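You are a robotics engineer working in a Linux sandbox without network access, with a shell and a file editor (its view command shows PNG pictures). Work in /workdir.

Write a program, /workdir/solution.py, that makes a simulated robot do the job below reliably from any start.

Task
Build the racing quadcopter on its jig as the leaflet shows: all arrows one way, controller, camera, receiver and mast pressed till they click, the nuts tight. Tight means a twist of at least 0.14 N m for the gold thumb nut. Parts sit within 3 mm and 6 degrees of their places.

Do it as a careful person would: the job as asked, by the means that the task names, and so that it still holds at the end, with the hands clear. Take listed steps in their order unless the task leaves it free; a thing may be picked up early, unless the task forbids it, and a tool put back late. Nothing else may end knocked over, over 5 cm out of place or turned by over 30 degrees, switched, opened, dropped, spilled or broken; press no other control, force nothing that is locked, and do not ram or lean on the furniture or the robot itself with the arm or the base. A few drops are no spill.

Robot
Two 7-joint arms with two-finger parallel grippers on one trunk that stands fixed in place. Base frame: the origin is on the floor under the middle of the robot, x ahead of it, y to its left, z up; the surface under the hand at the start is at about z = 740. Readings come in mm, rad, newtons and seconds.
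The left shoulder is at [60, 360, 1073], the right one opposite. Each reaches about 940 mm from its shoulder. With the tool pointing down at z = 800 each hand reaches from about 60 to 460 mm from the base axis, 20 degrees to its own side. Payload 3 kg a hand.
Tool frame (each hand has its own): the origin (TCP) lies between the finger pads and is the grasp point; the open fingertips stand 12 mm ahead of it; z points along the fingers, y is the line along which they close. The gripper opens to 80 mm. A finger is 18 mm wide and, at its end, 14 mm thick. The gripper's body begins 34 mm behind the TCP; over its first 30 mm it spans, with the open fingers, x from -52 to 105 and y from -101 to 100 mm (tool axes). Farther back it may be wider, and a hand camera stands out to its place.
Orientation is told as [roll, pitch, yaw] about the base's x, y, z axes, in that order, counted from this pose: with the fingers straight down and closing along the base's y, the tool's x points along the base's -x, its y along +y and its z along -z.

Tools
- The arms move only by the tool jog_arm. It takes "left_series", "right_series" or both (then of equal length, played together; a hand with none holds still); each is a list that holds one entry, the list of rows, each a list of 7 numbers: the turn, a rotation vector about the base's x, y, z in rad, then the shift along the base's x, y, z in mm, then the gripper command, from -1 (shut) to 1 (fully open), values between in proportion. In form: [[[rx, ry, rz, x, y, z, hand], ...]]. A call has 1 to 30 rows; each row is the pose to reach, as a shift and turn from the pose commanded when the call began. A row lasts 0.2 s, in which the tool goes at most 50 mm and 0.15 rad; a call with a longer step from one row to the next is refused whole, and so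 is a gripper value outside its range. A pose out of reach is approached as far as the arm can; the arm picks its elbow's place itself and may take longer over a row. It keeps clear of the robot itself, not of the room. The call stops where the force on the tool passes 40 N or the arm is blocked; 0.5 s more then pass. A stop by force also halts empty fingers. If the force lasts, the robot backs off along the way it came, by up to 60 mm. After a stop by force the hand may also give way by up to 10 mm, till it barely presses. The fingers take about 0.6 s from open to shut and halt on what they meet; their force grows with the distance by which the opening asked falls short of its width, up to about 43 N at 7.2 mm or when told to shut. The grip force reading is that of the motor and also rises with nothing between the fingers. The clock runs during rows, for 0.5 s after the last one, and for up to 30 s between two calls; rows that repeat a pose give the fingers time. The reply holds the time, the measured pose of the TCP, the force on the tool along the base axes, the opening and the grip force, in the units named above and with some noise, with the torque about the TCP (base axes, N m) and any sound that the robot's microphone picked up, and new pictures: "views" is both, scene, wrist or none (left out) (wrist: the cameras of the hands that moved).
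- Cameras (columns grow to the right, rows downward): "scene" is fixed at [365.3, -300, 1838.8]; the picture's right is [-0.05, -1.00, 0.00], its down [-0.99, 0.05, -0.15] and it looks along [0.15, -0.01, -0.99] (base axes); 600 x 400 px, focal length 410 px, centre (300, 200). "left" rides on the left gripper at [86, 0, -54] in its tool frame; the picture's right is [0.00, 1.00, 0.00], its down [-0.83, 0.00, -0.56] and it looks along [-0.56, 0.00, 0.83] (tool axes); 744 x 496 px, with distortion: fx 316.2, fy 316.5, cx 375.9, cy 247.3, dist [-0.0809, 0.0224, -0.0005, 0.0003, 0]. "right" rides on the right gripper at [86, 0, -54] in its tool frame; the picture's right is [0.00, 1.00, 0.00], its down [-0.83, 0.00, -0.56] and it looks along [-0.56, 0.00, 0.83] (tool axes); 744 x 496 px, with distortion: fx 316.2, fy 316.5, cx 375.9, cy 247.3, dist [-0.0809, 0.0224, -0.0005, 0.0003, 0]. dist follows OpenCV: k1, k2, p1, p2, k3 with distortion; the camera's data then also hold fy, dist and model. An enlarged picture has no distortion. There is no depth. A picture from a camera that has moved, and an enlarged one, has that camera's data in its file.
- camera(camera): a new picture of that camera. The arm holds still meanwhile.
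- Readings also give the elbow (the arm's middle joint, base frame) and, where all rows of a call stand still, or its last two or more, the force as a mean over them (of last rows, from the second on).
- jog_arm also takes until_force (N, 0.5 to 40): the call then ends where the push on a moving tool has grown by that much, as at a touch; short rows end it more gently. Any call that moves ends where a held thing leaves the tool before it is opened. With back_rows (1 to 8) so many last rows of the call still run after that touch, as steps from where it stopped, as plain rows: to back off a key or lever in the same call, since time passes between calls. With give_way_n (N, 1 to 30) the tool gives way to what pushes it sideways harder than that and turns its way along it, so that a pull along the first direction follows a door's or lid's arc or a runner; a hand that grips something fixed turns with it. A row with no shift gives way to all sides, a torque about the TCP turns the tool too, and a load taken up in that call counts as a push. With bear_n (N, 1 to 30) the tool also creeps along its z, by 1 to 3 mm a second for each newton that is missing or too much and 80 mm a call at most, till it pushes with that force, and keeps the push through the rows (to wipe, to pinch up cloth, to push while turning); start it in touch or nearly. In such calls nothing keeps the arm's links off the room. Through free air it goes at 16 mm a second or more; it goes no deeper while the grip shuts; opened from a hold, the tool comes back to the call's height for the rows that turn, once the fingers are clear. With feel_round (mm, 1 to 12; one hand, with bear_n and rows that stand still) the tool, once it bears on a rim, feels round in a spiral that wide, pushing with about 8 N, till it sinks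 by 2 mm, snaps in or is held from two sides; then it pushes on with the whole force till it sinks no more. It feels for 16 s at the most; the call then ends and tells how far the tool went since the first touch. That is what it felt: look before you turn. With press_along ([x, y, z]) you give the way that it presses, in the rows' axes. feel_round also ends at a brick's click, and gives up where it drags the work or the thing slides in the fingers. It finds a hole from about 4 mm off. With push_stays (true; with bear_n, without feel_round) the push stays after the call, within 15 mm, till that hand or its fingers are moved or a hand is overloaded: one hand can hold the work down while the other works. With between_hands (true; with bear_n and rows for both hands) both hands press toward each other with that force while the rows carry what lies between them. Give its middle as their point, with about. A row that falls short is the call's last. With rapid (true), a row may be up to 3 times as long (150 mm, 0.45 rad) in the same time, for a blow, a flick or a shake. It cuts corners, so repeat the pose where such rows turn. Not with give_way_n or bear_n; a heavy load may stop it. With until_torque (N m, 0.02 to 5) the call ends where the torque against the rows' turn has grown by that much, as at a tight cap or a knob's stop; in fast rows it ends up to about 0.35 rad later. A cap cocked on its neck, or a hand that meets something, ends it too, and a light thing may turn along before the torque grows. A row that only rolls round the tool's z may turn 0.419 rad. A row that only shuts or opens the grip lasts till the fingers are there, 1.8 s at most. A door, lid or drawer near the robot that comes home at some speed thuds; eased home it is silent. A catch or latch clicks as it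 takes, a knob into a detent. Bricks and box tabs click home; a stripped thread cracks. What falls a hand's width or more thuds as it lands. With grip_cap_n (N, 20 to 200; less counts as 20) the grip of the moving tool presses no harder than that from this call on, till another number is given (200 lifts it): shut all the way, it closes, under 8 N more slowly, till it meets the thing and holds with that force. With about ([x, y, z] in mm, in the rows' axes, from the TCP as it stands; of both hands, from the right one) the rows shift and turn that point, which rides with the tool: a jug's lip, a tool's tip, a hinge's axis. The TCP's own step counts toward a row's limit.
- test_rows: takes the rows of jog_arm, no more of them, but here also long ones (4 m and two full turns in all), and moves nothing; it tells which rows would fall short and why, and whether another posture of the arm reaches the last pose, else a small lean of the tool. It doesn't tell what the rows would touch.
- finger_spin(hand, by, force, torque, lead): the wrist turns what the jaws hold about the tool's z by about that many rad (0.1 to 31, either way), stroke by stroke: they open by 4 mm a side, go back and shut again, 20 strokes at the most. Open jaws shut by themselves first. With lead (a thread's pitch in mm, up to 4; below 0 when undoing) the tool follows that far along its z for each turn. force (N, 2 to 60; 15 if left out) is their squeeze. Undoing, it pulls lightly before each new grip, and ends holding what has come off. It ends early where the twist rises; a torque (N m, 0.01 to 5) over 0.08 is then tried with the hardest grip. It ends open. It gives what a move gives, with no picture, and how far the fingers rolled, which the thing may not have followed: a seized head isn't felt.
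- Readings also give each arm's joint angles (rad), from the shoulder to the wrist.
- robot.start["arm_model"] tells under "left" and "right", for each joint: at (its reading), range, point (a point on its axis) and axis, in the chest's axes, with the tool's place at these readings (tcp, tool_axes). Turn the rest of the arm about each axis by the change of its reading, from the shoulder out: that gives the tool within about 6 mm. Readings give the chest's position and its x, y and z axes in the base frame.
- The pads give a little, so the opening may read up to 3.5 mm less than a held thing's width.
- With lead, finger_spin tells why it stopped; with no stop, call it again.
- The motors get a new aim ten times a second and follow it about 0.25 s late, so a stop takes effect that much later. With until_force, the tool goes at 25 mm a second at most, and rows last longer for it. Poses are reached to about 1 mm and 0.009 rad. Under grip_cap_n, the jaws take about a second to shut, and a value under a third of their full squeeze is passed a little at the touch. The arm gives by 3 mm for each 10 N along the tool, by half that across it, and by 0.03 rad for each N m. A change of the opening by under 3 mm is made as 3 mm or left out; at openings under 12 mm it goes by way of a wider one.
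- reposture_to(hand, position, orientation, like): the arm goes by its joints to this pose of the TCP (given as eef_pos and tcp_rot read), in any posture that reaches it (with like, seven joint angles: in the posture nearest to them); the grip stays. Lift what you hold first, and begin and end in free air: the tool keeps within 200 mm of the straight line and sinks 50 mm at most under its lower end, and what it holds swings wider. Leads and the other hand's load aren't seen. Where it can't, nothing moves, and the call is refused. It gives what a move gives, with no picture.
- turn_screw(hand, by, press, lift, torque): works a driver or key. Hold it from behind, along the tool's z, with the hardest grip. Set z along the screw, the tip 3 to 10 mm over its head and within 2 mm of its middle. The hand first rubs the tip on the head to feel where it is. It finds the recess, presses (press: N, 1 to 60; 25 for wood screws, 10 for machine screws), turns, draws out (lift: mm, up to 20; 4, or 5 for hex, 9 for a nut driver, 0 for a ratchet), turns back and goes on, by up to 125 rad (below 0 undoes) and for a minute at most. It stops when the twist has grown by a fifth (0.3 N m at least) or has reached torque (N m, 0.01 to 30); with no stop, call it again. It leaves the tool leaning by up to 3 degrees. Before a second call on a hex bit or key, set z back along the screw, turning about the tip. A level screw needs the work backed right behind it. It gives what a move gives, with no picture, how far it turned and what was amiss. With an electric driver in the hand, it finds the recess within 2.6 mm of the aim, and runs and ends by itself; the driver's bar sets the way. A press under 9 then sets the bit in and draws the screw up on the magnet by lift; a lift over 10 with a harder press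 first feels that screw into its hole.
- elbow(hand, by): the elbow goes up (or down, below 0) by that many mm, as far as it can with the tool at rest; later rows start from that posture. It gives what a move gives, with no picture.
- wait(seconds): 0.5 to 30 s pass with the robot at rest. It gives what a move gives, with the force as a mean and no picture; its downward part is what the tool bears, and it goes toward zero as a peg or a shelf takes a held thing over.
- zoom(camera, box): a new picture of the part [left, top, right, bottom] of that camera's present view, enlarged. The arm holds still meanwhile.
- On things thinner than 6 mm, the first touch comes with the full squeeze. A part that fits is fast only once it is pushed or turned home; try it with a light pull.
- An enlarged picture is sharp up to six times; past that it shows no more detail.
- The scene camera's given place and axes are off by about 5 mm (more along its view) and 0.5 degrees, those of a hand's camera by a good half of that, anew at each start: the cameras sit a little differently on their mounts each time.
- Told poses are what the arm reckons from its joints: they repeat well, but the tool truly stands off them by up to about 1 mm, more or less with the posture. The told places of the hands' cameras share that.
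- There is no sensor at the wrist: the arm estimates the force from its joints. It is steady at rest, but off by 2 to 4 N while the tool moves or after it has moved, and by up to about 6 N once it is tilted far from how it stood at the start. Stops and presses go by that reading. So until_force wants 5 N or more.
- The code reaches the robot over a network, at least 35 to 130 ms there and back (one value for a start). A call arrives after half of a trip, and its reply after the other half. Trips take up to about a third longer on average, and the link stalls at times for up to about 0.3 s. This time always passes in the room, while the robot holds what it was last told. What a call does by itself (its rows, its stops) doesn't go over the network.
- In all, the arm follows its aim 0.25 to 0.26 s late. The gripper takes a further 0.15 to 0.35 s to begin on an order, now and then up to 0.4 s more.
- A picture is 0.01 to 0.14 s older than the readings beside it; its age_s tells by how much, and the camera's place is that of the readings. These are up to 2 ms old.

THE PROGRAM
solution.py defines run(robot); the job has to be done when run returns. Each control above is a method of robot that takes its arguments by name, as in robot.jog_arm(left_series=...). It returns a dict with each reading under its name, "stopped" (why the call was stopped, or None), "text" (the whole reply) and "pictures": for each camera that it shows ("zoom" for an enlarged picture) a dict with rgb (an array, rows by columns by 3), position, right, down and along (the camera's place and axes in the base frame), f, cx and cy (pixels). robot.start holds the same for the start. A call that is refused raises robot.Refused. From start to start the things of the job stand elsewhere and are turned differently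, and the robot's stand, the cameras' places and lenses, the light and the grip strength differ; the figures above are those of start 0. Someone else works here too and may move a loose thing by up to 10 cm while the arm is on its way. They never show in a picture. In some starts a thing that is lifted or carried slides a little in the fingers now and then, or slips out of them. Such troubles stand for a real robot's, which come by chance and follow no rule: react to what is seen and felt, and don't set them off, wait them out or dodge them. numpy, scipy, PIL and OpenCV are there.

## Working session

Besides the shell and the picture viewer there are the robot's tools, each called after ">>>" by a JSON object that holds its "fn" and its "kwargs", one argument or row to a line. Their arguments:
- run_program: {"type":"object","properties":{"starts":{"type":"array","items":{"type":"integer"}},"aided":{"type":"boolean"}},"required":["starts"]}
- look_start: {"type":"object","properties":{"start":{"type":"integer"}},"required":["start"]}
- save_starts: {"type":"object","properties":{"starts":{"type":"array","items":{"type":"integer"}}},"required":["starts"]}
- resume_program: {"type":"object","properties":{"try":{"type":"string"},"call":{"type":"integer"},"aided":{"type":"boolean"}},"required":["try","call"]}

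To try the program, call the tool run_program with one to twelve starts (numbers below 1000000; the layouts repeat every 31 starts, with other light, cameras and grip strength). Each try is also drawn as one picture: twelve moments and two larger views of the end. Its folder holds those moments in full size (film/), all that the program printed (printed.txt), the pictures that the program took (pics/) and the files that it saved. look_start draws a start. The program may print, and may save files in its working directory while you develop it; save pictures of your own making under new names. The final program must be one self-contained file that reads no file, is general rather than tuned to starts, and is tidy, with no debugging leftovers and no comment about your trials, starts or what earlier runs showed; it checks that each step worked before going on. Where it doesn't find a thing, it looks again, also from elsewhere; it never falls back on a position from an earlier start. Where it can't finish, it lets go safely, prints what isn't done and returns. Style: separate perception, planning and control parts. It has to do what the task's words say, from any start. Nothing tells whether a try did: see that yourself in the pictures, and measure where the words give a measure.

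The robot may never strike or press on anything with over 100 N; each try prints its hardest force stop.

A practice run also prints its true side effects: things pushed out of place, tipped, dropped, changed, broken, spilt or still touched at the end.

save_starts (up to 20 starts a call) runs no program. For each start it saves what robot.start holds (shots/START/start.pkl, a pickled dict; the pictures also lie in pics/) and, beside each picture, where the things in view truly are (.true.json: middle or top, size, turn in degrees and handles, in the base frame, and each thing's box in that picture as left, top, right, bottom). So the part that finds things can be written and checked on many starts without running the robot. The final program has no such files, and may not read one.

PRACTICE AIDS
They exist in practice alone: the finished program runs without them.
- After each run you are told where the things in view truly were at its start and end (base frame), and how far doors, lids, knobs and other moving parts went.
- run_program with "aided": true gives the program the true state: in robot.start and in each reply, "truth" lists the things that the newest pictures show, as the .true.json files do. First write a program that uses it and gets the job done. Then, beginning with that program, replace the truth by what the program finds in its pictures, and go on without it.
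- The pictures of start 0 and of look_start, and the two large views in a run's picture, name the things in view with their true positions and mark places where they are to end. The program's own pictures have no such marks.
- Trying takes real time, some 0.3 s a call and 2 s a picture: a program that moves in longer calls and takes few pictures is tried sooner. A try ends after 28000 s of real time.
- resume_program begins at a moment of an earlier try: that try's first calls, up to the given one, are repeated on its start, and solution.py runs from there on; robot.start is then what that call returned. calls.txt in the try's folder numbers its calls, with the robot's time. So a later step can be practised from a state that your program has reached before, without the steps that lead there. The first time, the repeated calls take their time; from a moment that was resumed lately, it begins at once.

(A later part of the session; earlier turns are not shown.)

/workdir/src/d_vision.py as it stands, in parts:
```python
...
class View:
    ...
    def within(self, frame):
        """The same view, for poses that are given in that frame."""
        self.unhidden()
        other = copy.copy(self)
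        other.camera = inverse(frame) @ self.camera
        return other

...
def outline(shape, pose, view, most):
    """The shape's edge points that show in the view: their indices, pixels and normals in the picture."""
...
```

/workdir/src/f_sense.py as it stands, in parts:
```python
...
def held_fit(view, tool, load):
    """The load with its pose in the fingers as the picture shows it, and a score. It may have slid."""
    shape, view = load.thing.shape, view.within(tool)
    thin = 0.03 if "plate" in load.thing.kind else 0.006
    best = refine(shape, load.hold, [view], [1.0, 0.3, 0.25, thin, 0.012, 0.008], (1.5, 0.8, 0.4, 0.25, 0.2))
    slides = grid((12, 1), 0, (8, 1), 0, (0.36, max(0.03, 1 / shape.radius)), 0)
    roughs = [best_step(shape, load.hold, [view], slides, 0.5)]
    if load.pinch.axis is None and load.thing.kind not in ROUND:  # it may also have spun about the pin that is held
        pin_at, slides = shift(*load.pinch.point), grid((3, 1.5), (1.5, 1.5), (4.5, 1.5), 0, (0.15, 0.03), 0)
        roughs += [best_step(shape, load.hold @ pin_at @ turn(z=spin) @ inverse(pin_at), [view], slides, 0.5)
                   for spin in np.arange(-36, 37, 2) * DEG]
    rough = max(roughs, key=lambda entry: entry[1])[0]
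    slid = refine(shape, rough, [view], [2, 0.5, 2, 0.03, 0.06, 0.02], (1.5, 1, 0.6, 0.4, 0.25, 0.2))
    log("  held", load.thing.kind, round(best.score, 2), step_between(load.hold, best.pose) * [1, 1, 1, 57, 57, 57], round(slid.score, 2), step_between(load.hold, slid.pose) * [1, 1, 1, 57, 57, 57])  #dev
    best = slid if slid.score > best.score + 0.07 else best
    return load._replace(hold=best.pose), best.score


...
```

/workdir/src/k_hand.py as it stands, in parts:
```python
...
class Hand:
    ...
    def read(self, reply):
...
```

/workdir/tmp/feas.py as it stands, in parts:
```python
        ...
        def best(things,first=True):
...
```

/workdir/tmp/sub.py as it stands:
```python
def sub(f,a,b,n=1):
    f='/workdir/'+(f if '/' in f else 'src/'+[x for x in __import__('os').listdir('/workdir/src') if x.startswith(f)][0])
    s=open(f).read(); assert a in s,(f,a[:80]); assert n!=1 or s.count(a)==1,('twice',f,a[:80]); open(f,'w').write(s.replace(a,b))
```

```bash
cd /workdir/tmp; cat > e1.py <<'EOF'
from sub import sub
sub('f_', '''    shape, view = load.thing.shape, view.within(tool)
    thin =''', '''    def evidence(pose, score):  # a pose that hides much of the part has less to show for it
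        return (score - 0.35) * len(outline(shape, pose, view, 500)[0])

    shape, view = load.thing.shape, view.within(tool)
    thin =''')
sub('f_', '''    rough = max(roughs, key=lambda entry: entry[1])[0]
''', '''    rough = max(roughs, key=lambda entry: evidence(*entry))[0]
''')
sub('f_', '''    best = slid if slid.score > best.score + 0.07 else best
''', '''    best = slid if evidence(*slid) > evidence(best.pose, best.score + 0.07) else best
''')
EOF
python3 e1.py; cd ..; grep -n "def held_fit" -A22 src/f_*; grep -n "^Fit" src/*; ls runs/038_start237 | head -20; grep -n -i "drop\|set down\|stroke\|take " runs/038_start237/log.txt | head -100
```

```text
164:def held_fit(view, tool, load):
165-    """The load with its pose in the fingers as the picture shows it, and a score. It may have slid."""
166-    def evidence(pose, score):  # a pose that hides much of the part has less to show for it
167-        return (score - 0.35) * len(outline(shape, pose, view, 500)[0])
168-
169-    shape, view = load.thing.shape, view.within(tool)
170-    thin = 0.03 if "plate" in load.thing.kind else 0.006
171-    best = refine(shape, load.hold, [view], [1.0, 0.3, 0.25, thin, 0.012, 0.008], (1.5, 0.8, 0.4, 0.25, 0.2))
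172-    slides = grid((12, 1), 0, (8, 1), 0, (0.36, max(0.03, 1 / shape.radius)), 0)
173-    roughs = [best_step(shape, load.hold, [view], slides, 0.5)]
174-    if load.pinch.axis is None and load.thing.kind not in ROUND:  # it may also have spun about the pin that is held
175-        pin_at, slides = shift(*load.pinch.point), grid((3, 1.5), (1.5, 1.5), (4.5, 1.5), 0, (0.15, 0.03), 0)
176-        roughs += [best_step(shape, load.hold @ pin_at @ turn(z=spin) @ inverse(pin_at), [view], slides, 0.5)
177-                   for spin in np.arange(-36, 37, 2) * DEG]
178-    rough = max(roughs, key=lambda entry: evidence(*entry))[0]
179-    slid = refine(shape, rough, [view], [2, 0.5, 2, 0.03, 0.06, 0.02], (1.5, 1, 0.6, 0.4, 0.25, 0.2))
180-    log("  held", load.thing.kind, round(best.score, 2), step_between(load.hold, best.pose) * [1, 1, 1, 57, 57, 57], round(slid.score, 2), step_between(load.hold, slid.pose) * [1, 1, 1, 57, 57, 57])  #dev
181-    best = slid if evidence(*slid) > evidence(best.pose, best.score + 0.07) else best
182-    return load._replace(hold=best.pose), best.score
183-
184-
185-@functools.lru_cache(maxsize=2)
186-def build_shape(filled):
src/d_vision.py:5:Fit = namedtuple("Fit", "pose score")
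calls.txt
calls_log.txt
film
film.png
log.txt
pics
printed.txt
solution.py
v001.pkl
v002.pkl
v003.pkl
v004.pkl
v005.pkl
v006.pkl
v007.pkl
v008.pkl
v009.pkl
v010.pkl
v011.pkl
v012.pkl
39:  61.8 take standoff right relay [ 0  0 24] 0.0 [ 685.49 -243.03  776.61] 0 0 555
45:  72.5 set down standoff [ 459.41 -144.22  739.53] 0 0
54:  86.7   stroke blockers []
58:  97.8 take orange arm right direct [96  0 17] 3.05 [ 332.93 -396.09  765.61] 40 89 241
64: 112.1 stroke power board [ 816. -665.  744.] [-113.   14.    0.] 38 677
69: 130.2 set down orange arm [ 453.58 -611.88  739.53] 44 119
83: 151.9   stroke blockers []
87: 164.2 take orange arm right direct [96  0 17] 2.89 [ 370.72 -563.76  765.76] -34 0 258
93: 180.6 stroke nut [ 875. -670.  745.] [-107.   41.    0.] 26 681
98: 199.6 set down orange arm [ 458.79 -580.36  739.53] -36 7
107: 223.1   stroke blockers []
120: 242.5   stroke blockers []
124: 252.8 take orange arm right direct [96  0 17] 2.89 [ 363.63 -598.27  765.77] -34 5 275
130: 269.0 stroke nut [ 875. -670.  745.] [-110.   31.    0.] 26 682
134: 286.5 set down orange arm [ 458.21 -577.84  739.53] -36 11
143: 307.5   stroke blockers []
156: 324.4   stroke blockers []
160: 334.4 take orange arm right direct [96  0 17] 2.89 [ 364.05 -601.13  765.72] -34 10 281
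166: 351.7 stroke nut [ 875. -670.  745.] [-110.   31.    0.] 26 680
169: 369.1 set down orange arm [ 458.24 -577.96  739.53] -36 8
178: 390.5   stroke blockers []
191: 407.7   stroke blockers []
195: 416.7 take orange arm right direct [96  0 17] 2.89 [ 361.83 -603.37  765.76] -34 7 279
201: 432.7 stroke nut [ 876. -670.  745.] [-107.   41.    0.] 26 680
204: 450.4 set down orange arm [ 459.08 -581.95  739.53] -36 7
213: 474.0   stroke blockers []
226: 492.6   stroke blockers []
230: 503.2 take orange arm right direct [96  0 17] 2.89 [ 362.33 -597.61  765.9 ] -34 6 275
236: 518.7 stroke nut [ 875. -670.  745.] [-110.   31.    0.] 26 677
239: 536.9 set down orange arm [ 458.19 -577.77  739.53] -37 9
248: 558.1   stroke blockers []
261: 575.0   stroke blockers []
265: 585.3 take orange arm right direct [96  0 17] 2.89 [ 359.05 -606.86  765.71] -34 11 282
269: 594.4 dropped orange arm [ 363. -609.  881.]
278: 605.3   stroke blockers []
282: 615.4 take orange arm right direct [96  0 17] 2.89 [ 370.68 -606.87  765.71] -34 6 285
288: 631.7 stroke nut [ 875. -670.  745.] [-110.   31.    0.] 26 681
292: 649.1 set down orange arm [ 458.22 -577.88  739.53] -35 10
301: 670.5   stroke blockers []
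314: 687.7   stroke blockers []
318: 697.8 take orange arm right direct [96  0 17] 2.89 [ 362.27 -600.96  765.74] -34 10 280
326: 715.5 stroke nut [ 875. -670.  745.] [-107.   41.    0.] 21 680
329: 732.3 set down orange arm [ 454.83 -609.56  739.53] -36 -15
338: 755.9   stroke blockers []
351: 775.4   stroke blockers []
355: 785.6 take orange arm right direct [96  0 17] 2.89 [ 367.56 -566.27  765.73] -34 -15 257
359: 795.1 dropped orange arm [ 367. -566.  913.]
388: 861.1   stroke blockers []
460:1039.7 take bottom plate right relay [-40  22  40] 4.68 [841.17 -54.68 787.54] -26 3 686
464:1049.5 dropped bottom plate [ 842.  -56. 1043.]
477:1071.0 take bottom plate right relay [-40  22  40] 4.68 [828.95 -58.59 787.67] -26 5 673
479:1078.3 dropped bottom plate [830. -60. 820.]
492:1106.3 take bottom plate left relay [40  0 42] 3.05 [817.51  19.76 789.9 ] 40 104 688
498:1120.3 set down bottom plate [405.03  98.35 739.53] 40 104
510:1150.2 take bottom plate right direct [0. 0. 2.] 0.34 [404.41  98.52 751.84] 0 -76 499
529:1192.5 take orange arm right direct [46.  0.  2.] 0.34 [ 453.76 -268.72  752.83] 0 98 336
534:1206.2 dropped orange arm [ 643. -353.  840.]
627:1454.4 take orange arm right skew [64.  0.  5.] 3.14 [ 704.65 -402.96  766.06] 0 -92 567
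629:1464.8 set down orange arm [ 395.98 -633.87  748.94] 0 -92
641:1490.8 take orange arm right relay [96  0 17] 3.55 [ 422.56 -539.22  763.62] 55 -3 525
647:1499.1 set down orange arm [ 395.13 -633.51  748.94] 52 -3
651:1509.9 take orange arm right relay [96  0 17] 3.58 [ 423.52 -539.32  763.9 ] 55 -4 526
657:1524.7 set down orange arm [ 414.11 -634.47  739.53] -35 -4
661:1540.5 take orange arm right direct [46.  0.  2.] 0.35 [ 415.03 -587.91  752.84] 0 -90 352
```

```bash
cd /workdir; cat src/j_*; cat dev.py
```

```text
# =====================================================================================
# Planning, part 4: what to do next with a part.
# A goal is what the part is wanted for: a seat to fill, or a far part to draw nearer with it.
# =====================================================================================

Move = namedtuple("Move", "side grasp direct")  # direct: in this grasp the part can serve its goal at once


def turn_between(start, end):
    return norm(step_between(start, end)[3:])


class Tactics:
    def __init__(self, world, planners):
        self.world, self.planners, self.verdicts = world, planners, {}

    def nearest_side(self, thing):
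        return min(self.planners, key=lambda side: norm(thing.middle - self.planners[side].arm.shoulder))

    def side_for(self, goal):
        return self.nearest_side(goal) if isinstance(goal, Thing) else "right"

    def last_seat(self, thing):
        return self.world.open_seats(thing.kind)[-1]

    def strain(self, side, pose):
        return strain(self.planners[side].arm.stretch(pose))

    def easy(self, side, grasp):
        return grasp.roomy and self.strain(side, grasp.pose) == 0 and not (grasp.pinch.skew and grasp.pinch.cost > 3)

    def can_take(self, side, grasp):
        """Whether the arm gets to the grasp, to the place above it, and to the place from which it looks at it."""
        planner = self.planners[side]
        if not planner.reaches(grasp.pose):
            return False
        poses = planner.viewpoint(grasp.pose), planner.hover(grasp.pose, FULLY_OPEN, None)
        return poses[0] is not None and planner.reaches(*poses, grasp.pose)

    def all_grasps(self, thing, things):
        """Pairs of side and grasp that are not plainly too far; the skew ones come last."""
        for pinches in (PINCHES[thing.kind], skew_pinches(thing)):
            for grasp, side in itertools.product(grasps(self.world, thing, things, pinches), ("right", "left")):
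                if self.planners[side].arm.stretch(grasp.pose) < WRIST_REACH:
                    yield side, grasp

    def seat_poses(self, seat, load, start):
        """The (tool pose, opening to let go) pairs with which the right hand can seat the load, best first."""
        options = seat_options(self.world, seat, load)
        options.sort(key=lambda option: option[0] + 0.1 * turn_between(start, option[1])
                     + 0.15 * abs(heading_of(option[1])))
        return ((pose, opening) for _, pose, opening in options if self.planners["right"].reaches(pose))

    def strokes(self, target, load, things):
        """The strokes on a far part that the nearer arm can make with this load, best first."""
        planner = self.planners[self.nearest_side(target)]
        for start, pull, cost in itertools.islice(strokes(self.world, load, target, planner.arm, things), 40):
            if planner.reaches(start, raised(start, 40)):
                pulls = (pull, pull * min(1, 45 / norm(pull)))
                yield from itertools.islice(
                    (Stroke(start, pull, cost) for pull in pulls if planner.reaches(start, shift(*pull) @ start)), 1)

    def least_stroke_cost(self, target):
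        """What the best stroke on a far part would cost, however the motor arm had to be held for it."""
        middles = [thing.middle for thing in [target] + self.world.loose() if thing.kind not in HOES]
        case = "stroke", len(self.world.fixed()), *np.round(np.ravel(middles) / 4)
        if case not in self.verdicts:
            things = self.world.others(target, *self.world.loose(*HOES))
            firsts = [next(self.strokes(target, load, things), None) for load in hoe_loads()]
            self.verdicts[case] = min((stroke.cost for stroke in firsts if stroke), default=np.inf)
        return self.verdicts[case]

    def serves(self, thing, grasp, goal):
        load = load_of(thing, grasp.pose, grasp.pinch)
        if isinstance(goal, Thing):
            stroke = is_hoe(load) and next(self.strokes(goal, load, self.world.others(thing, goal)), None)
            return stroke and stroke.cost < self.least_stroke_cost(goal) + 1.5
        return grasp.firm and any(self.seat_poses(goal, load, grasp.pose))

    def first_release(self, thing, grasp):
        load = load_of(thing, grasp.pose, grasp.pinch)
        return next(iter(releases(self.world.level, load)), None)

    def promising(self, thing, goal, things):
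        """Whether a part that lay there could next be used for the goal, or at least be turned toward upright."""
        side, turns = self.side_for(goal), turns_to_upright(thing.kind)[rest_of(thing.kind, thing.pose)]
        for grasp in grasps(self.world, thing, things, PINCHES[thing.kind]):
            if self.easy(side, grasp):
                release = turns and self.first_release(thing, grasp)
                useful = release and release.turns < turns if turns else self.serves(thing, grasp, goal)
                if useful and self.can_take(side, grasp):
                    return True
        return False

    def set_downs(self, side, load, start, goal, avoid=(), picky=True):
        """Tool poses at which to let go of the load, each with the part's pose then; if picky, nearer its goal."""
        world, thing, planner = self.world, load.thing, self.planners[side]
        things = world.others(thing)
        later = things + ([] if isinstance(goal, Thing) else world.to_come(goal))
        spots = free_spots(world, thing, [planner.arm.shoulder, self.planners[self.side_for(goal)].arm.shoulder], avoid)
        for release, spot in itertools.product(releases(world.level, load)[:2], spots):
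            ahead = heading_of(start) - heading_of(release.pose @ inverse(load.hold))
            frames = np.array([flat(*spot, 0, ahead + k * np.pi / 6) for k in sorted(range(-6, 6), key=abs)])
            tools = frames @ release.pose @ inverse(load.hold)
            points = placed(frames @ release.rest, part_points(thing.kind))
            free = world.heights(points[..., :2], ROOMY, things).max(1) < world.level + 1
            free &= (world.clutter_at(points) > world.level + 1).mean(1) < 0.1
            free &= hand_rise(world, tools, opening_for(load), things, WIDE) < 0.6
            usable = ((tool, frame @ release.rest) for frame, tool in zip(frames[free], tools[free])
                      if self.strain(side, tool) == 0 and planner.reaches(tool, raised(tool, 80))
                      and (not picky or self.promising(Thing(thing.kind, frame @ release.rest, 2.0), goal, later)))
            yield from itertools.islice(usable, 2)

    def ways_to_be_rid_of(self, side, load, start, goal, avoid):
        """Set-downs that bring the load nearer to its goal, then any others, and last the place that it came from."""
        for picky in (True, False):
            yield from itertools.islice(self.set_downs(side, load, start, goal, avoid, picky), 4)
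        tool = load.thing.pose @ inverse(load.hold)
        rise = max(0.0, hand_rise(self.world, tool[None], load.pinch.width, self.world.others(load.thing))[0])
        if rise < 6:
            yield raised(tool, rise), load.thing.pose

    def direct_moves(self, thing, goal, start):
        side, options = self.side_for(goal), grasps(self.world, thing, self.world.others(thing), PINCHES[thing.kind])
        for grasp in sorted(options, key=lambda grasp: self.effort(side, grasp, start)):
            if self.strain(side, grasp.pose) < 3 and self.serves(thing, grasp, goal) and self.can_take(side, grasp):
                yield Move(side, grasp, True)

    def effort(self, side, grasp, start):
        return (grasp.cost + 0.25 * turn_between(start, grasp.pose) + 0.1 * abs(heading_of(grasp.pose))
                + self.strain(side, grasp.pose) + (side == "left") * (0.3 + max(0.0, -grasp.pose[1, 3]) / 150))

    def moves(self, thing, goal, at_once, starts):
        """The ways to take a part with the hands that stand at these starts, best first."""
        if at_once and self.side_for(goal) in starts:
            yield from self.direct_moves(thing, goal, starts[self.side_for(goal)])
        ranked = []
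        for side, grasp in self.all_grasps(thing, self.world.others(thing)):
            release = side in starts and self.first_release(thing, grasp)
            if release:
                ranked.append((10 * release.turns + release.cost + self.effort(side, grasp, starts[side]), side, grasp))
        reachable = (entry for entry in sorted(ranked, key=lambda entry: entry[0]) if self.can_take(*entry[1:]))
        for _, side, grasp in itertools.islice(reachable, 12):
            load = load_of(thing, grasp.pose, grasp.pinch)
            if any(self.set_downs(side, load, grasp.pose, goal)):
                yield Move(side, grasp, False)

    def awkward(self, thing):
        """Whether a part would be hard to take, if it stayed where it is until its turn."""
        place = thing.kind, *np.round(thing.middle / 4)
        if place not in self.verdicts:
            later = self.world.fixed() + self.world.to_come(self.last_seat(thing))
            self.verdicts[place] = not any(self.easy(side, grasp) and self.can_take(side, grasp)
                                           for side, grasp in self.all_grasps(thing, later))
        return self.verdicts[place]

    def fewest_in_the_way(self, thing, ways):
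        """The loose parts that block that one of the ways which has the fewest; a way is a test for one part."""
        near = [other for other in self.world.loose() if other is not thing and norm(other.middle - thing.middle) < 330]
        blockers = ([other for other in near if blocks(other)] for blocks in itertools.islice(ways, 25))
        return min(blockers, key=len, default=None)

    def pinch_blockers(self, thing):
        """The loose parts that keep the hands from a part; None if no hand would reach it even without them."""
        return self.fewest_in_the_way(thing, (
            lambda other, grasp=grasp: hand_rise(self.world, grasp.pose[None], grasp.opening, [other])[0] > 0.05
            for side, grasp in self.all_grasps(thing, self.world.fixed()) if self.can_take(side, grasp)))

    def stroke_blockers(self, target):
        """The loose parts that are in the way of drawing a far part nearer; None if it cannot be done anyhow."""
        def blocks(other, stroke, load):
            shares = np.linspace(0, min(1, 70 / norm(stroke.pull)), 8)[:, None, None]
            bar = apply(load.hold, part_points(load.thing.kind))
            hand = np.vstack([bar, finger_points(load.pinch.width), PALM_POINTS])
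            outline = at_height(apply(target.pose, part_points(target.kind))[:, :2], target.low[2] + 4)
            points = np.vstack([outline, apply(stroke.start, hand)]) + shares * stroke.pull
            return (other.heights(points, WIDE + 2) > points[..., 2] - 3).any()

        options = [(stroke, load) for load in hoe_loads()
                   for stroke in itertools.islice(self.strokes(target, load, self.world.fixed()), 3)]
        options.sort(key=lambda option: option[0].cost)
        ways = (functools.partial(blocks, stroke=stroke, load=load) for stroke, load in options)
        return self.fewest_in_the_way(target, ways)
import glob,pickle,time,sys
sys.path.insert(0,'/workdir')
for f_ in sorted(glob.glob('/workdir/src/[a-y]_*.py')): exec(compile(open(f_).read(),f_,'exec'))
np.set_printoptions(suppress=True,precision=2,linewidth=170)
import devlog; log=devlog.Log(); LIMIT=99
cv2.setNumThreads(1)
def inject(first,last,p=1.0,near=130):
    """drop each of the parts for seats first..last once, near the build"""
    import os
    rng=np.random.default_rng(int(os.getcwd().split('start')[-1])+int(os.getcwd().split('runs/')[-1][:3])); done=set(); plain=Hand.reposture
    def reposture(h,pose,joints):
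        w=log.world; k=20-len(w.open_seats())
        if h.load and first<=k<=last and k not in done and h.load.thing.kind==SEATS[k].kind and norm((pose[:3,3]-w.jig.middle)[:2])<near:
            way=np.linspace(h.joints,joints,30); P=h.arm.forward(way)[0]; ok=np.flatnonzero(norm((P[:,:3,3]-w.jig.middle)[:,:2])<near)
            done.add(k)
            if len(ok) and rng.random()<p:
                i=rng.choice(ok); plain(h,P[i],way[i]); load,h.load=h.load,None; h.grip(min(80,load.pinch.width+14)); h.hold_still(3); log.say('inject',load.thing.kind,h.pose[:3,3].round()); raise Dropped
        return plain(h,pose,joints)
    Hand.reposture=reposture
_Job=Job; HIGH=True
class Proxy:
    def __init__(s,r): s.r=r
    def __getattr__(s,k):
        a=getattr(s.r,k)
        if k not in('camera','zoom'): return a
        def f(**kw):
            x=a(**kw); log.seen=x.get('truth'); return x
        return f
Job=lambda robot:_Job(Proxy(robot))
def inject2(seats,tilt=0.6,spread=70):
    """toss each of the parts for these seats once over the build"""
    import os
    rng=np.random.default_rng(int(os.getcwd().split('start')[-1])+1000*int(os.getcwd().split('runs/')[-1][:3])); done=set(); plain=Handler.fit
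    def fit(s,h,seat):
        w=s.world; k=20-len(w.open_seats())
        if k in seats and k not in done:
            done.add(k); pl=s.rig.planners[h.side]
            for _ in range(12):
                tool=turn(*rng.uniform(-tilt,tilt,2)*[.7,1],0)@turn(z=rng.uniform(-1,1))@h.pose
                mid=apply(tool@h.load.hold,h.load.thing.shape.middle)
                tool=shift(*(w.jig.middle+[*rng.uniform(-spread,spread,2),30]-mid))@tool
                tool=pl.hover(tool,h.width+16,h.load,0)
                if HIGH: tool=raised(tool,max(0,w.level+92-tool[2,3]))
                if pl.reaches(tool) and s.rig.travel(h,tool):
                    load,h.load=h.load,None; h.opening=min(80,load.pinch.width+14)
                    a=rng.uniform(0,6.28); h.jog([np.r_[8*np.cos(a)*j,8*np.sin(a)*j,j,0,0,0] for j in range(1,6)]); h.hold_still(3)
                    log.say('inject',load.thing.kind,h.pose[:3,3].round()); raise Dropped
        return plain(s,h,seat)
    Handler.fit=fit
```

```bash
cd /workdir; sed -n '262,282p;352,392p;456,480p' runs/038_start237/log.txt | cut -c1-190; tail -12 runs/038_start237/log.txt | cut -c1-190; grep -n -i "1039\|104[0-9]\.\|105[0-2]\." runs/038_start237/calls_log.txt | head -20 | cut -c1-260
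```

```text
   view 81
 583.9   close orange arm 0.85 0.84 0.2
 583.9 inspect orange arm 0.84 [-0.29  0.01  0.    0.04  0.1   0.04]
 585.3 take orange arm right direct [96  0 17] 2.89 [ 359.05 -606.86  765.71] -34 11 282
 590.1 gripped 26.8 27.8
   view 82
 592.1   held orange arm 0.56 [-0.46  0.49  0.01 -0.35 -0.37  0.05] 0.74 [-11.39  51.44  11.45 -18.     1.64 -26.39]
 594.4 dropped orange arm [ 363. -609.  881.]
 594.4 find again orange arm [ 363. -609.  740.]
   view 83
   view 84
   view 85
 605.3 stock gone [] missing ['orange arm']
 605.3 found orange arm [ 418. -627.  757.] 0.81 0
 605.3 tidy nut [ 875. -670.  745.]
 605.3 blocked nut [ 875. -670.  745.] ['nut']
 605.3   stroke blockers []
   view 86
 613.9   close orange arm 0.85 0.84 0.2
 613.9 inspect orange arm 0.84 [ 0.08  0.13 -0.04  0.04  0.1   0.07]
 615.4 take orange arm right direct [96  0 17] 2.89 [ 370.68 -606.87  765.71] -34 6 285
   view 109
 784.2   close orange arm 0.84 0.84 0.3
 784.2 inspect orange arm 0.84 [-0.04 -0.1   0.13  0.05  0.06  0.04]
 785.6 take orange arm right direct [96  0 17] 2.89 [ 367.56 -566.27  765.73] -34 -15 257
 790.6 gripped 26.8 27.8
   view 110
 792.6   held orange arm 0.56 [ 0.05 -0.25  0.35  0.16  0.23  0.05] 0.72 [-11.41  54.79  11.21 -19.6    1.36 -27.55]
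 795.1 dropped orange arm [ 367. -566.  913.]
 795.1 find again orange arm [ 367. -566.  740.]
   view 111
   view 112
   view 113
 806.0 stock gone [] missing ['orange arm']
 806.0 found orange arm [ 536. -590.  775.] 0.23 16
 806.0 found orange arm [ 556. -592.  757.] 0.22 0
   view 114
   view 115
   view 116
   view 117
   view 118
   view 119
   view 120
 833.4 stock gone [] missing ['orange arm']
 833.4 found orange arm [ 821. -500.  761.] 0.32 162
 833.4 found orange arm [ 802. -537.  781.] 0.3 9
   view 121
   view 122
 852.5 stock gone [] missing ['orange arm']
 852.5 found orange arm [ 603. -404.  769.] 0.3 152
 852.5 found orange arm [ 598. -425.  760.] 0.31 143
   view 123
   view 124
 861.1 stock gone [] missing ['orange arm']
 861.1 found orange arm [ 806. -506.  769.] 0.54 0
 861.1 tidy nut [ 875. -670.  745.]
 861.1 blocked nut [ 875. -670.  745.] ['nut']
 861.1   stroke blockers []
   view 125
 870.2   close orange arm 0.31 0.3 0.3
 870.2 inspect orange arm 0.23 [ 31.68  -8.46 -12.01  -0.    -0.    -2.9 ]
 870.2 not there orange arm [ 806. -506.  769.]
1028.7 found orange arm [ 788. -449.  751.] 0.25 95
   view 157
1037.5   close bottom plate 0.87 0.87 0.2
1037.5 inspect bottom plate 0.87 [ 1.83  0.05  0.05 -0.01  0.04  0.31]
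1039.7 take bottom plate right relay [-40  22  40] 4.68 [841.17 -54.68 787.54] -26 3 686
1044.9 gripped 3.9 5
   view 158
1047.0   held bottom plate 0.78 [-0.12 -0.1   0.02  0.05  0.14  0.12] 0.78 [-0.12 -0.1   0.02  0.05  0.14  0.12]
1049.5 dropped bottom plate [ 842.  -56. 1043.]
1049.5 find again bottom plate [842. -56. 740.]
   view 159
   view 160
   view 161
1058.5 stock gone [] missing ['bottom plate', 'orange arm']
1058.5 found bottom plate [846. -15. 766.] 0.84 0
   view 162
   view 163
1064.6 stock gone [] missing ['orange arm']
   view 164
1068.9   close bottom plate 0.87 0.86 0.2
1068.9 inspect bottom plate 0.86 [ 0.35  0.62  0.46 -0.01 -0.02 -0.06]
1071.0 take bottom plate right relay [-40  22  40] 4.68 [828.95 -58.59 787.67] -26 5 673
1076.0 gripped 3.9 5
1078.3 dropped bottom plate [830. -60. 820.]
1078.3 find again bottom plate [830. -60. 740.]
1718.8 found orange arm [ 672. -382.  754.] 0.36 95
1718.8 found orange arm [ 698. -363.  754.] 0.36 95
   view 262
   view 263
1730.5 stock gone [] missing ['orange arm']
1730.5 found orange arm [ 648. -299.  765.] 0.41 144
1730.5 found orange arm [ 675. -276.  771.] 0.35 153
   view 264
   view 265
1739.4 stock gone [] missing ['orange arm']
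1739.4 found orange arm [ 654. -318.  762.] 0.37 7
1739.4 found orange arm [ 808. -514.  757.] 0.43 0
74:  33.8 missing Counter() [('jig', array([ 649., -319.,  752.])), ('leaflet', array([911., 390., 873.])), ('leaflet', array([ 899., -378.,  873.])), ('rack', array([649., -84., 747.])), ('peg strip', array([590.,  32., 748.]))] [(array([-0.02, -1.  ,  0.  ])
1066:   jog right n=1 last=[ 702.54 -455.14 1052.98   -0.17    0.19    0.      1.96    0.24    0.71   -0.08] swing
1067:   -> 711.8 r [ 702.7 -455.1 1052.8] F[-1.6  0.6 -1.8] w26.8 q[-0.05 -0.1 ]   
1493:   -> 1039.7 r [841.  -54.7 797.7] F[-1.3  1.3  0. ] w79.6 q[-0.    0.56]   
1494:1039.7 take bottom plate right relay [-40  22  40] 4.68 [841.17 -54.68 787.54] -26 3 686
1496:   -> 1041.3 r [841.  -54.8 797.2] F[-3.   1.6 -0.3] w17.9 q[0.   0.56]   
1498:   -> 1042.3 r [841.1 -54.6 791.1] F[-1.9  1.1  0.1] w17.9 q[0.   0.56]   
1500:   -> 1043.7 r [841.7 -54.5 787.5] F[-2.6  1.5  0.5] w17.9 q[-0.01  0.57]   
1502:   -> 1044.9 r [841.7 -54.4 787.6] F[-2.6  1.4  0.6] w3.9 q[-0.01  0.57]   
1503:1044.9 gripped 3.9 5
1505:   -> 1046.1 r [841.4 -54.5 798.9] F[-1.1  1.8 -2.4] w3.9 q[-0.01  0.56]   
1507:   -> 1047.0 r [841.5 -55.  819.4] F[-0.4  1.7 -1.8] w3.9 q[0.01 0.55]   
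1509:1047.0   held bottom plate 0.78 [-0.12 -0.1   0.02  0.05  0.14  0.12] 0.78 [-0.12 -0.1   0.02  0.05  0.14  0.12]
1510:   jog right n=1 last=[ 841.5   -55.   1039.4     0.39    0.79    0.      1.1    -0.2     0.83    0.44] swing
1511:   -> 1049.5 r [ 842.1  -55.5 1042.6] F[-1.8  1.3 -0.2] w0.0 q[0.   0.43] stopped (right hand): the held thing left the tool ['heard: thud'] {'heard': 'thud'}
1512:1049.5 dropped bottom plate [ 842.  -56. 1043.]
1513:1049.5 find again bottom plate [842. -56. 740.]
1515:   -> 1050.9 r [ 841.8  -55.3 1042.2] F[-3.   0.7 -0.6] w79.6 q[0.   0.43]   
1517:   -> 1052.3 r [758.1 -57.  873.6] F[-1.3  1.1  1. ] w79.6 q[-0.    0.49]   
```

```bash
cd /workdir; cat src/h_*
```

```text
# =====================================================================================
# Planning, part 2: routes through free air
# =====================================================================================

STRIDE, SWING = 46.0, 0.14  # the longest step and turn of one row
SNUG = 2.5  # the sideways margin that will do near the two ends of a route
SWIVELS = (0.0, -0.3, 0.3, -0.65, 0.65)
PARKS = {"left": shift(360, 520, 1000) @ TOOL_DOWN, "right": shift(380, -380, 990) @ TOOL_DOWN}
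HAND_CORNERS = np.array([(0, 0, 12), (0, 104, -60), (0, -104, -60), (106, 0, -60), (0, 0, -250)])
Stop = namedtuple("Stop", "pose joints")


def leg(start, end):
    """Rows that lead straight from one pose to another, and start and end gently."""
    step = step_between(start, end)
    length = max(norm(step[:3]) / STRIDE, norm(step[3:]) / SWING, 0.01)
    strides = np.array([0.45] + [1.0] * max(0, int(np.ceil(length - 0.9))) + [0.45] * int(length > 0.45))
    return [moved(start, share * step) for share in np.cumsum(strides) / strides.sum()]


def subdivided(start, end):
    step = step_between(start, end)
    count = int(max(norm(step[:3]) / 49.5, norm(step[3:]) / 0.148)) + 1
    return [moved(start, step * k / count) for k in range(1, count + 1)]


class Planner:
    """Plans for one arm, while the other one is parked."""

    def __init__(self, world, arm, other):
        self.world, self.arm, self.beside = world, arm, other.balls(other.posture(PARKS[other.side])[None])[0]

    def arm_clear(self, postures, sway=0.0):
        """For each posture, whether the arm keeps off the other arm, walls and things if its elbow sways so far."""
        middles, radii = self.arm.balls(postures), BALL_RADII + sway * BALL_SWAYS
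        gaps = norm(middles[:, :, None] - self.beside) - radii[:, None] - BALL_RADII
        points = (middles[:, :, None] + radii[:, None, None] * BALL)[:, :-3].reshape(len(postures), -1, 3)
        return (gaps.min((1, 2)) > 43 + sway) & (self.world.rise(points, WIDE, self.world.things) < -WIDE)

    def stances(self, *poses):
        """The postures at the first pose from which the arm gets to all the others as well."""
        for swivel in SWIVELS if max(map(self.arm.stretch, poses)) < WRIST_REACH else ():
            postures = []
            for pose in poses:
                joints = self.arm.track(postures[-1], pose) if postures else self.arm.posture(pose, swivel)
                if joints is None or self.arm.slack(joints) < 0.12:
                    break
                postures.append(joints)
            else:
                if self.arm_clear(np.array(postures), 8.0).all():
                    yield postures[0]

    def reaches(self, *poses):
        return next(self.stances(*poses), None) is not None

    def headroom(self, poses, width, load, margin=ROOMY):
        """How far the hand, with its load, has to go up at each pose to pass over everything."""
        poses, things = np.array(poses), self.world.others(load and load.thing)
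        points = [finger_points(width)[::3], PALM_POINTS[::2]]
        points += [apply(load.hold, part_points(load.thing.kind))] if load else []
        points = placed(poses, np.vstack(points))
        rise = self.world.rise(points, margin, things) + margin
        if margin < ROOMY:
            return rise
        clutter = (self.world.clutter_at(points) - points[..., 2]).max(1)
        return np.maximum(rise, np.minimum(clutter, 60 + self.world.level - poses[:, 2, 3]))

    def stops_from(self, pose, joints):
        """This stop and others, above it and on the way to where the hand can turn freely."""
        inward = (self.arm.shoulder - pose[:3, 3])[:2]
        to_hub = inward + [450, -170 * np.sign(self.arm.shoulder[1])]
        stops = [Stop(pose, joints)]
        offsets = [(0, 0), 0.4 * to_hub, to_hub] + [0.16 * inward] * int(norm(inward) > 650)
        for offset, height in list(itertools.product(offsets, (0, 45, 120, 220)))[1:]:
            there = shift(*offset, height) @ pose
            posture = self.arm.track(joints, there) if there[2, 3] < self.world.level + 380 else None
            stops += [Stop(there, posture)] if posture is not None and self.arm.slack(posture) > 0.06 else []
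        return stops

    def hazard(self, first, last, ends, width, load):
        """The price (s) of the risk in going from one stop to another by the joints; infinite if the way is blocked.

        An arm that starts too near to something may still move away from it.
        """
        corners = placed(self.arm.forward(np.linspace(first.joints, last.joints, 9))[0], HAND_CORNERS)
        postures = np.linspace(first.joints, last.joints, 8 + int(norm(np.diff(corners, axis=0)).max(1).sum() / 10))
        poses = self.arm.forward(postures)[0]
        line = np.linspace(first.pose, last.pose, len(poses))[:, :3, 3]
        if norm(poses[:, :3, 3] - line).max() > 150 or poses[:, 2, 3].min() < line[:, 2].min() - 35:
            return np.inf
        arm_clear, hand_clear = self.arm_clear(postures[::-2])[::-1], self.headroom(poses, width, load, SNUG) < -2
        if not (arm_clear[0 if arm_clear[0] else 3:].all() and hand_clear[0 if hand_clear[0] else 3:].all()):
            return np.inf
        corners = placed(poses, HAND_CORNERS[:4])
        from_ends = [norm((corners - apply(end, HAND_CORNERS[:4]))[..., :2]).max(1) for end in ends]
        far = poses[np.min(from_ends, axis=0) > 45]
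        if not len(far) or self.headroom(far, width, load).max() < 0:
            return 0.0
        return 12.0 if self.headroom(far, width, load, WIDE).max() < 0 else np.inf

    def quickest(self, stops, width, load):
        """The quickest safe way from the first of these stops to the last, by any of the others; or None."""
        postures, checked = np.array([stop.joints for stop in stops]), set()
        times = 1.0 + 1.3 * np.abs(postures[:, None] - postures).max(-1)
        cramped = self.headroom([stop.pose for stop in stops], width, load, SNUG) > -2
        times[:, ~self.arm_clear(postures) | cramped] = np.inf
        while True:
            before, path = dijkstra(times, indices=0, return_predecessors=True)[1], [len(stops) - 1]
            while path[0] > 0:
                path.insert(0, before[path[0]])
            if path[0] < 0:
                return None
            step = next((step for step in zip(path, path[1:]) if step not in checked), None)
            if step is None:
                return [stops[index] for index in path[1:]]
            times[step] += self.hazard(stops[step[0]], stops[step[1]], (stops[0].pose, stops[-1].pose), width, load)
            checked.add(step)

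    def route(self, start, joints, poses, width, load):
        """The stops on the way to the first of the poses, in a stance that suits them all; or None."""
        tracked = self.arm.track(joints, start)
        outward = self.stops_from(start, joints if tracked is None or np.abs(tracked - joints).max() > 0.3 else tracked)
        stances = sorted(self.stances(*poses), key=lambda last: 4 * abs(last[2]) + np.abs(last - joints).max())
        ways = (self.quickest(outward + self.stops_from(poses[0], last)[::-1], width, load) for last in stances[:3])
        return next(filter(None, ways), None)

    def viewpoint(self, pose):
        """The pose, a little way back from this one, from which the open hand's camera looks at what it is to take."""
        for back in (pose @ shift(z=-50), raised(pose, 50)):
            rise = self.headroom([back], FULLY_OPEN, None, WIDE)[0] + 4
            if rise < 45:
                return raised(back, max(0, rise))
        return None

    def hover(self, pose, width, load, least=10.0):
        """The pose straight above this one from which the hand can set off."""
        for height in np.arange(least, 130, 8):
            if self.headroom([raised(pose, height)], width, load, SNUG + 0.5)[0] < -3:
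                return raised(pose, height)
        return raised(pose, 130)
```

```bash
cd /workdir; cat > solution.py <<'EOF'
exec(open('/workdir/dev.py').read())
LIMIT=1
EOF
grep -l "stroke [a-z]* *[a-z]* \[" runs/03[0-8]_start*/log.txt | sed 's/.*start//; s/\/.*//' | awk '{print $1%31}' | sort -n | uniq -c | tr '\n' ';'
```

```text
      1 3;      3 6;      3 7;      4 9;      4 11;      3 13;      2 14;      1 15;      1 17;      2 20;      1 21;      3 22;      3 23;      1 28;      1 30;
```

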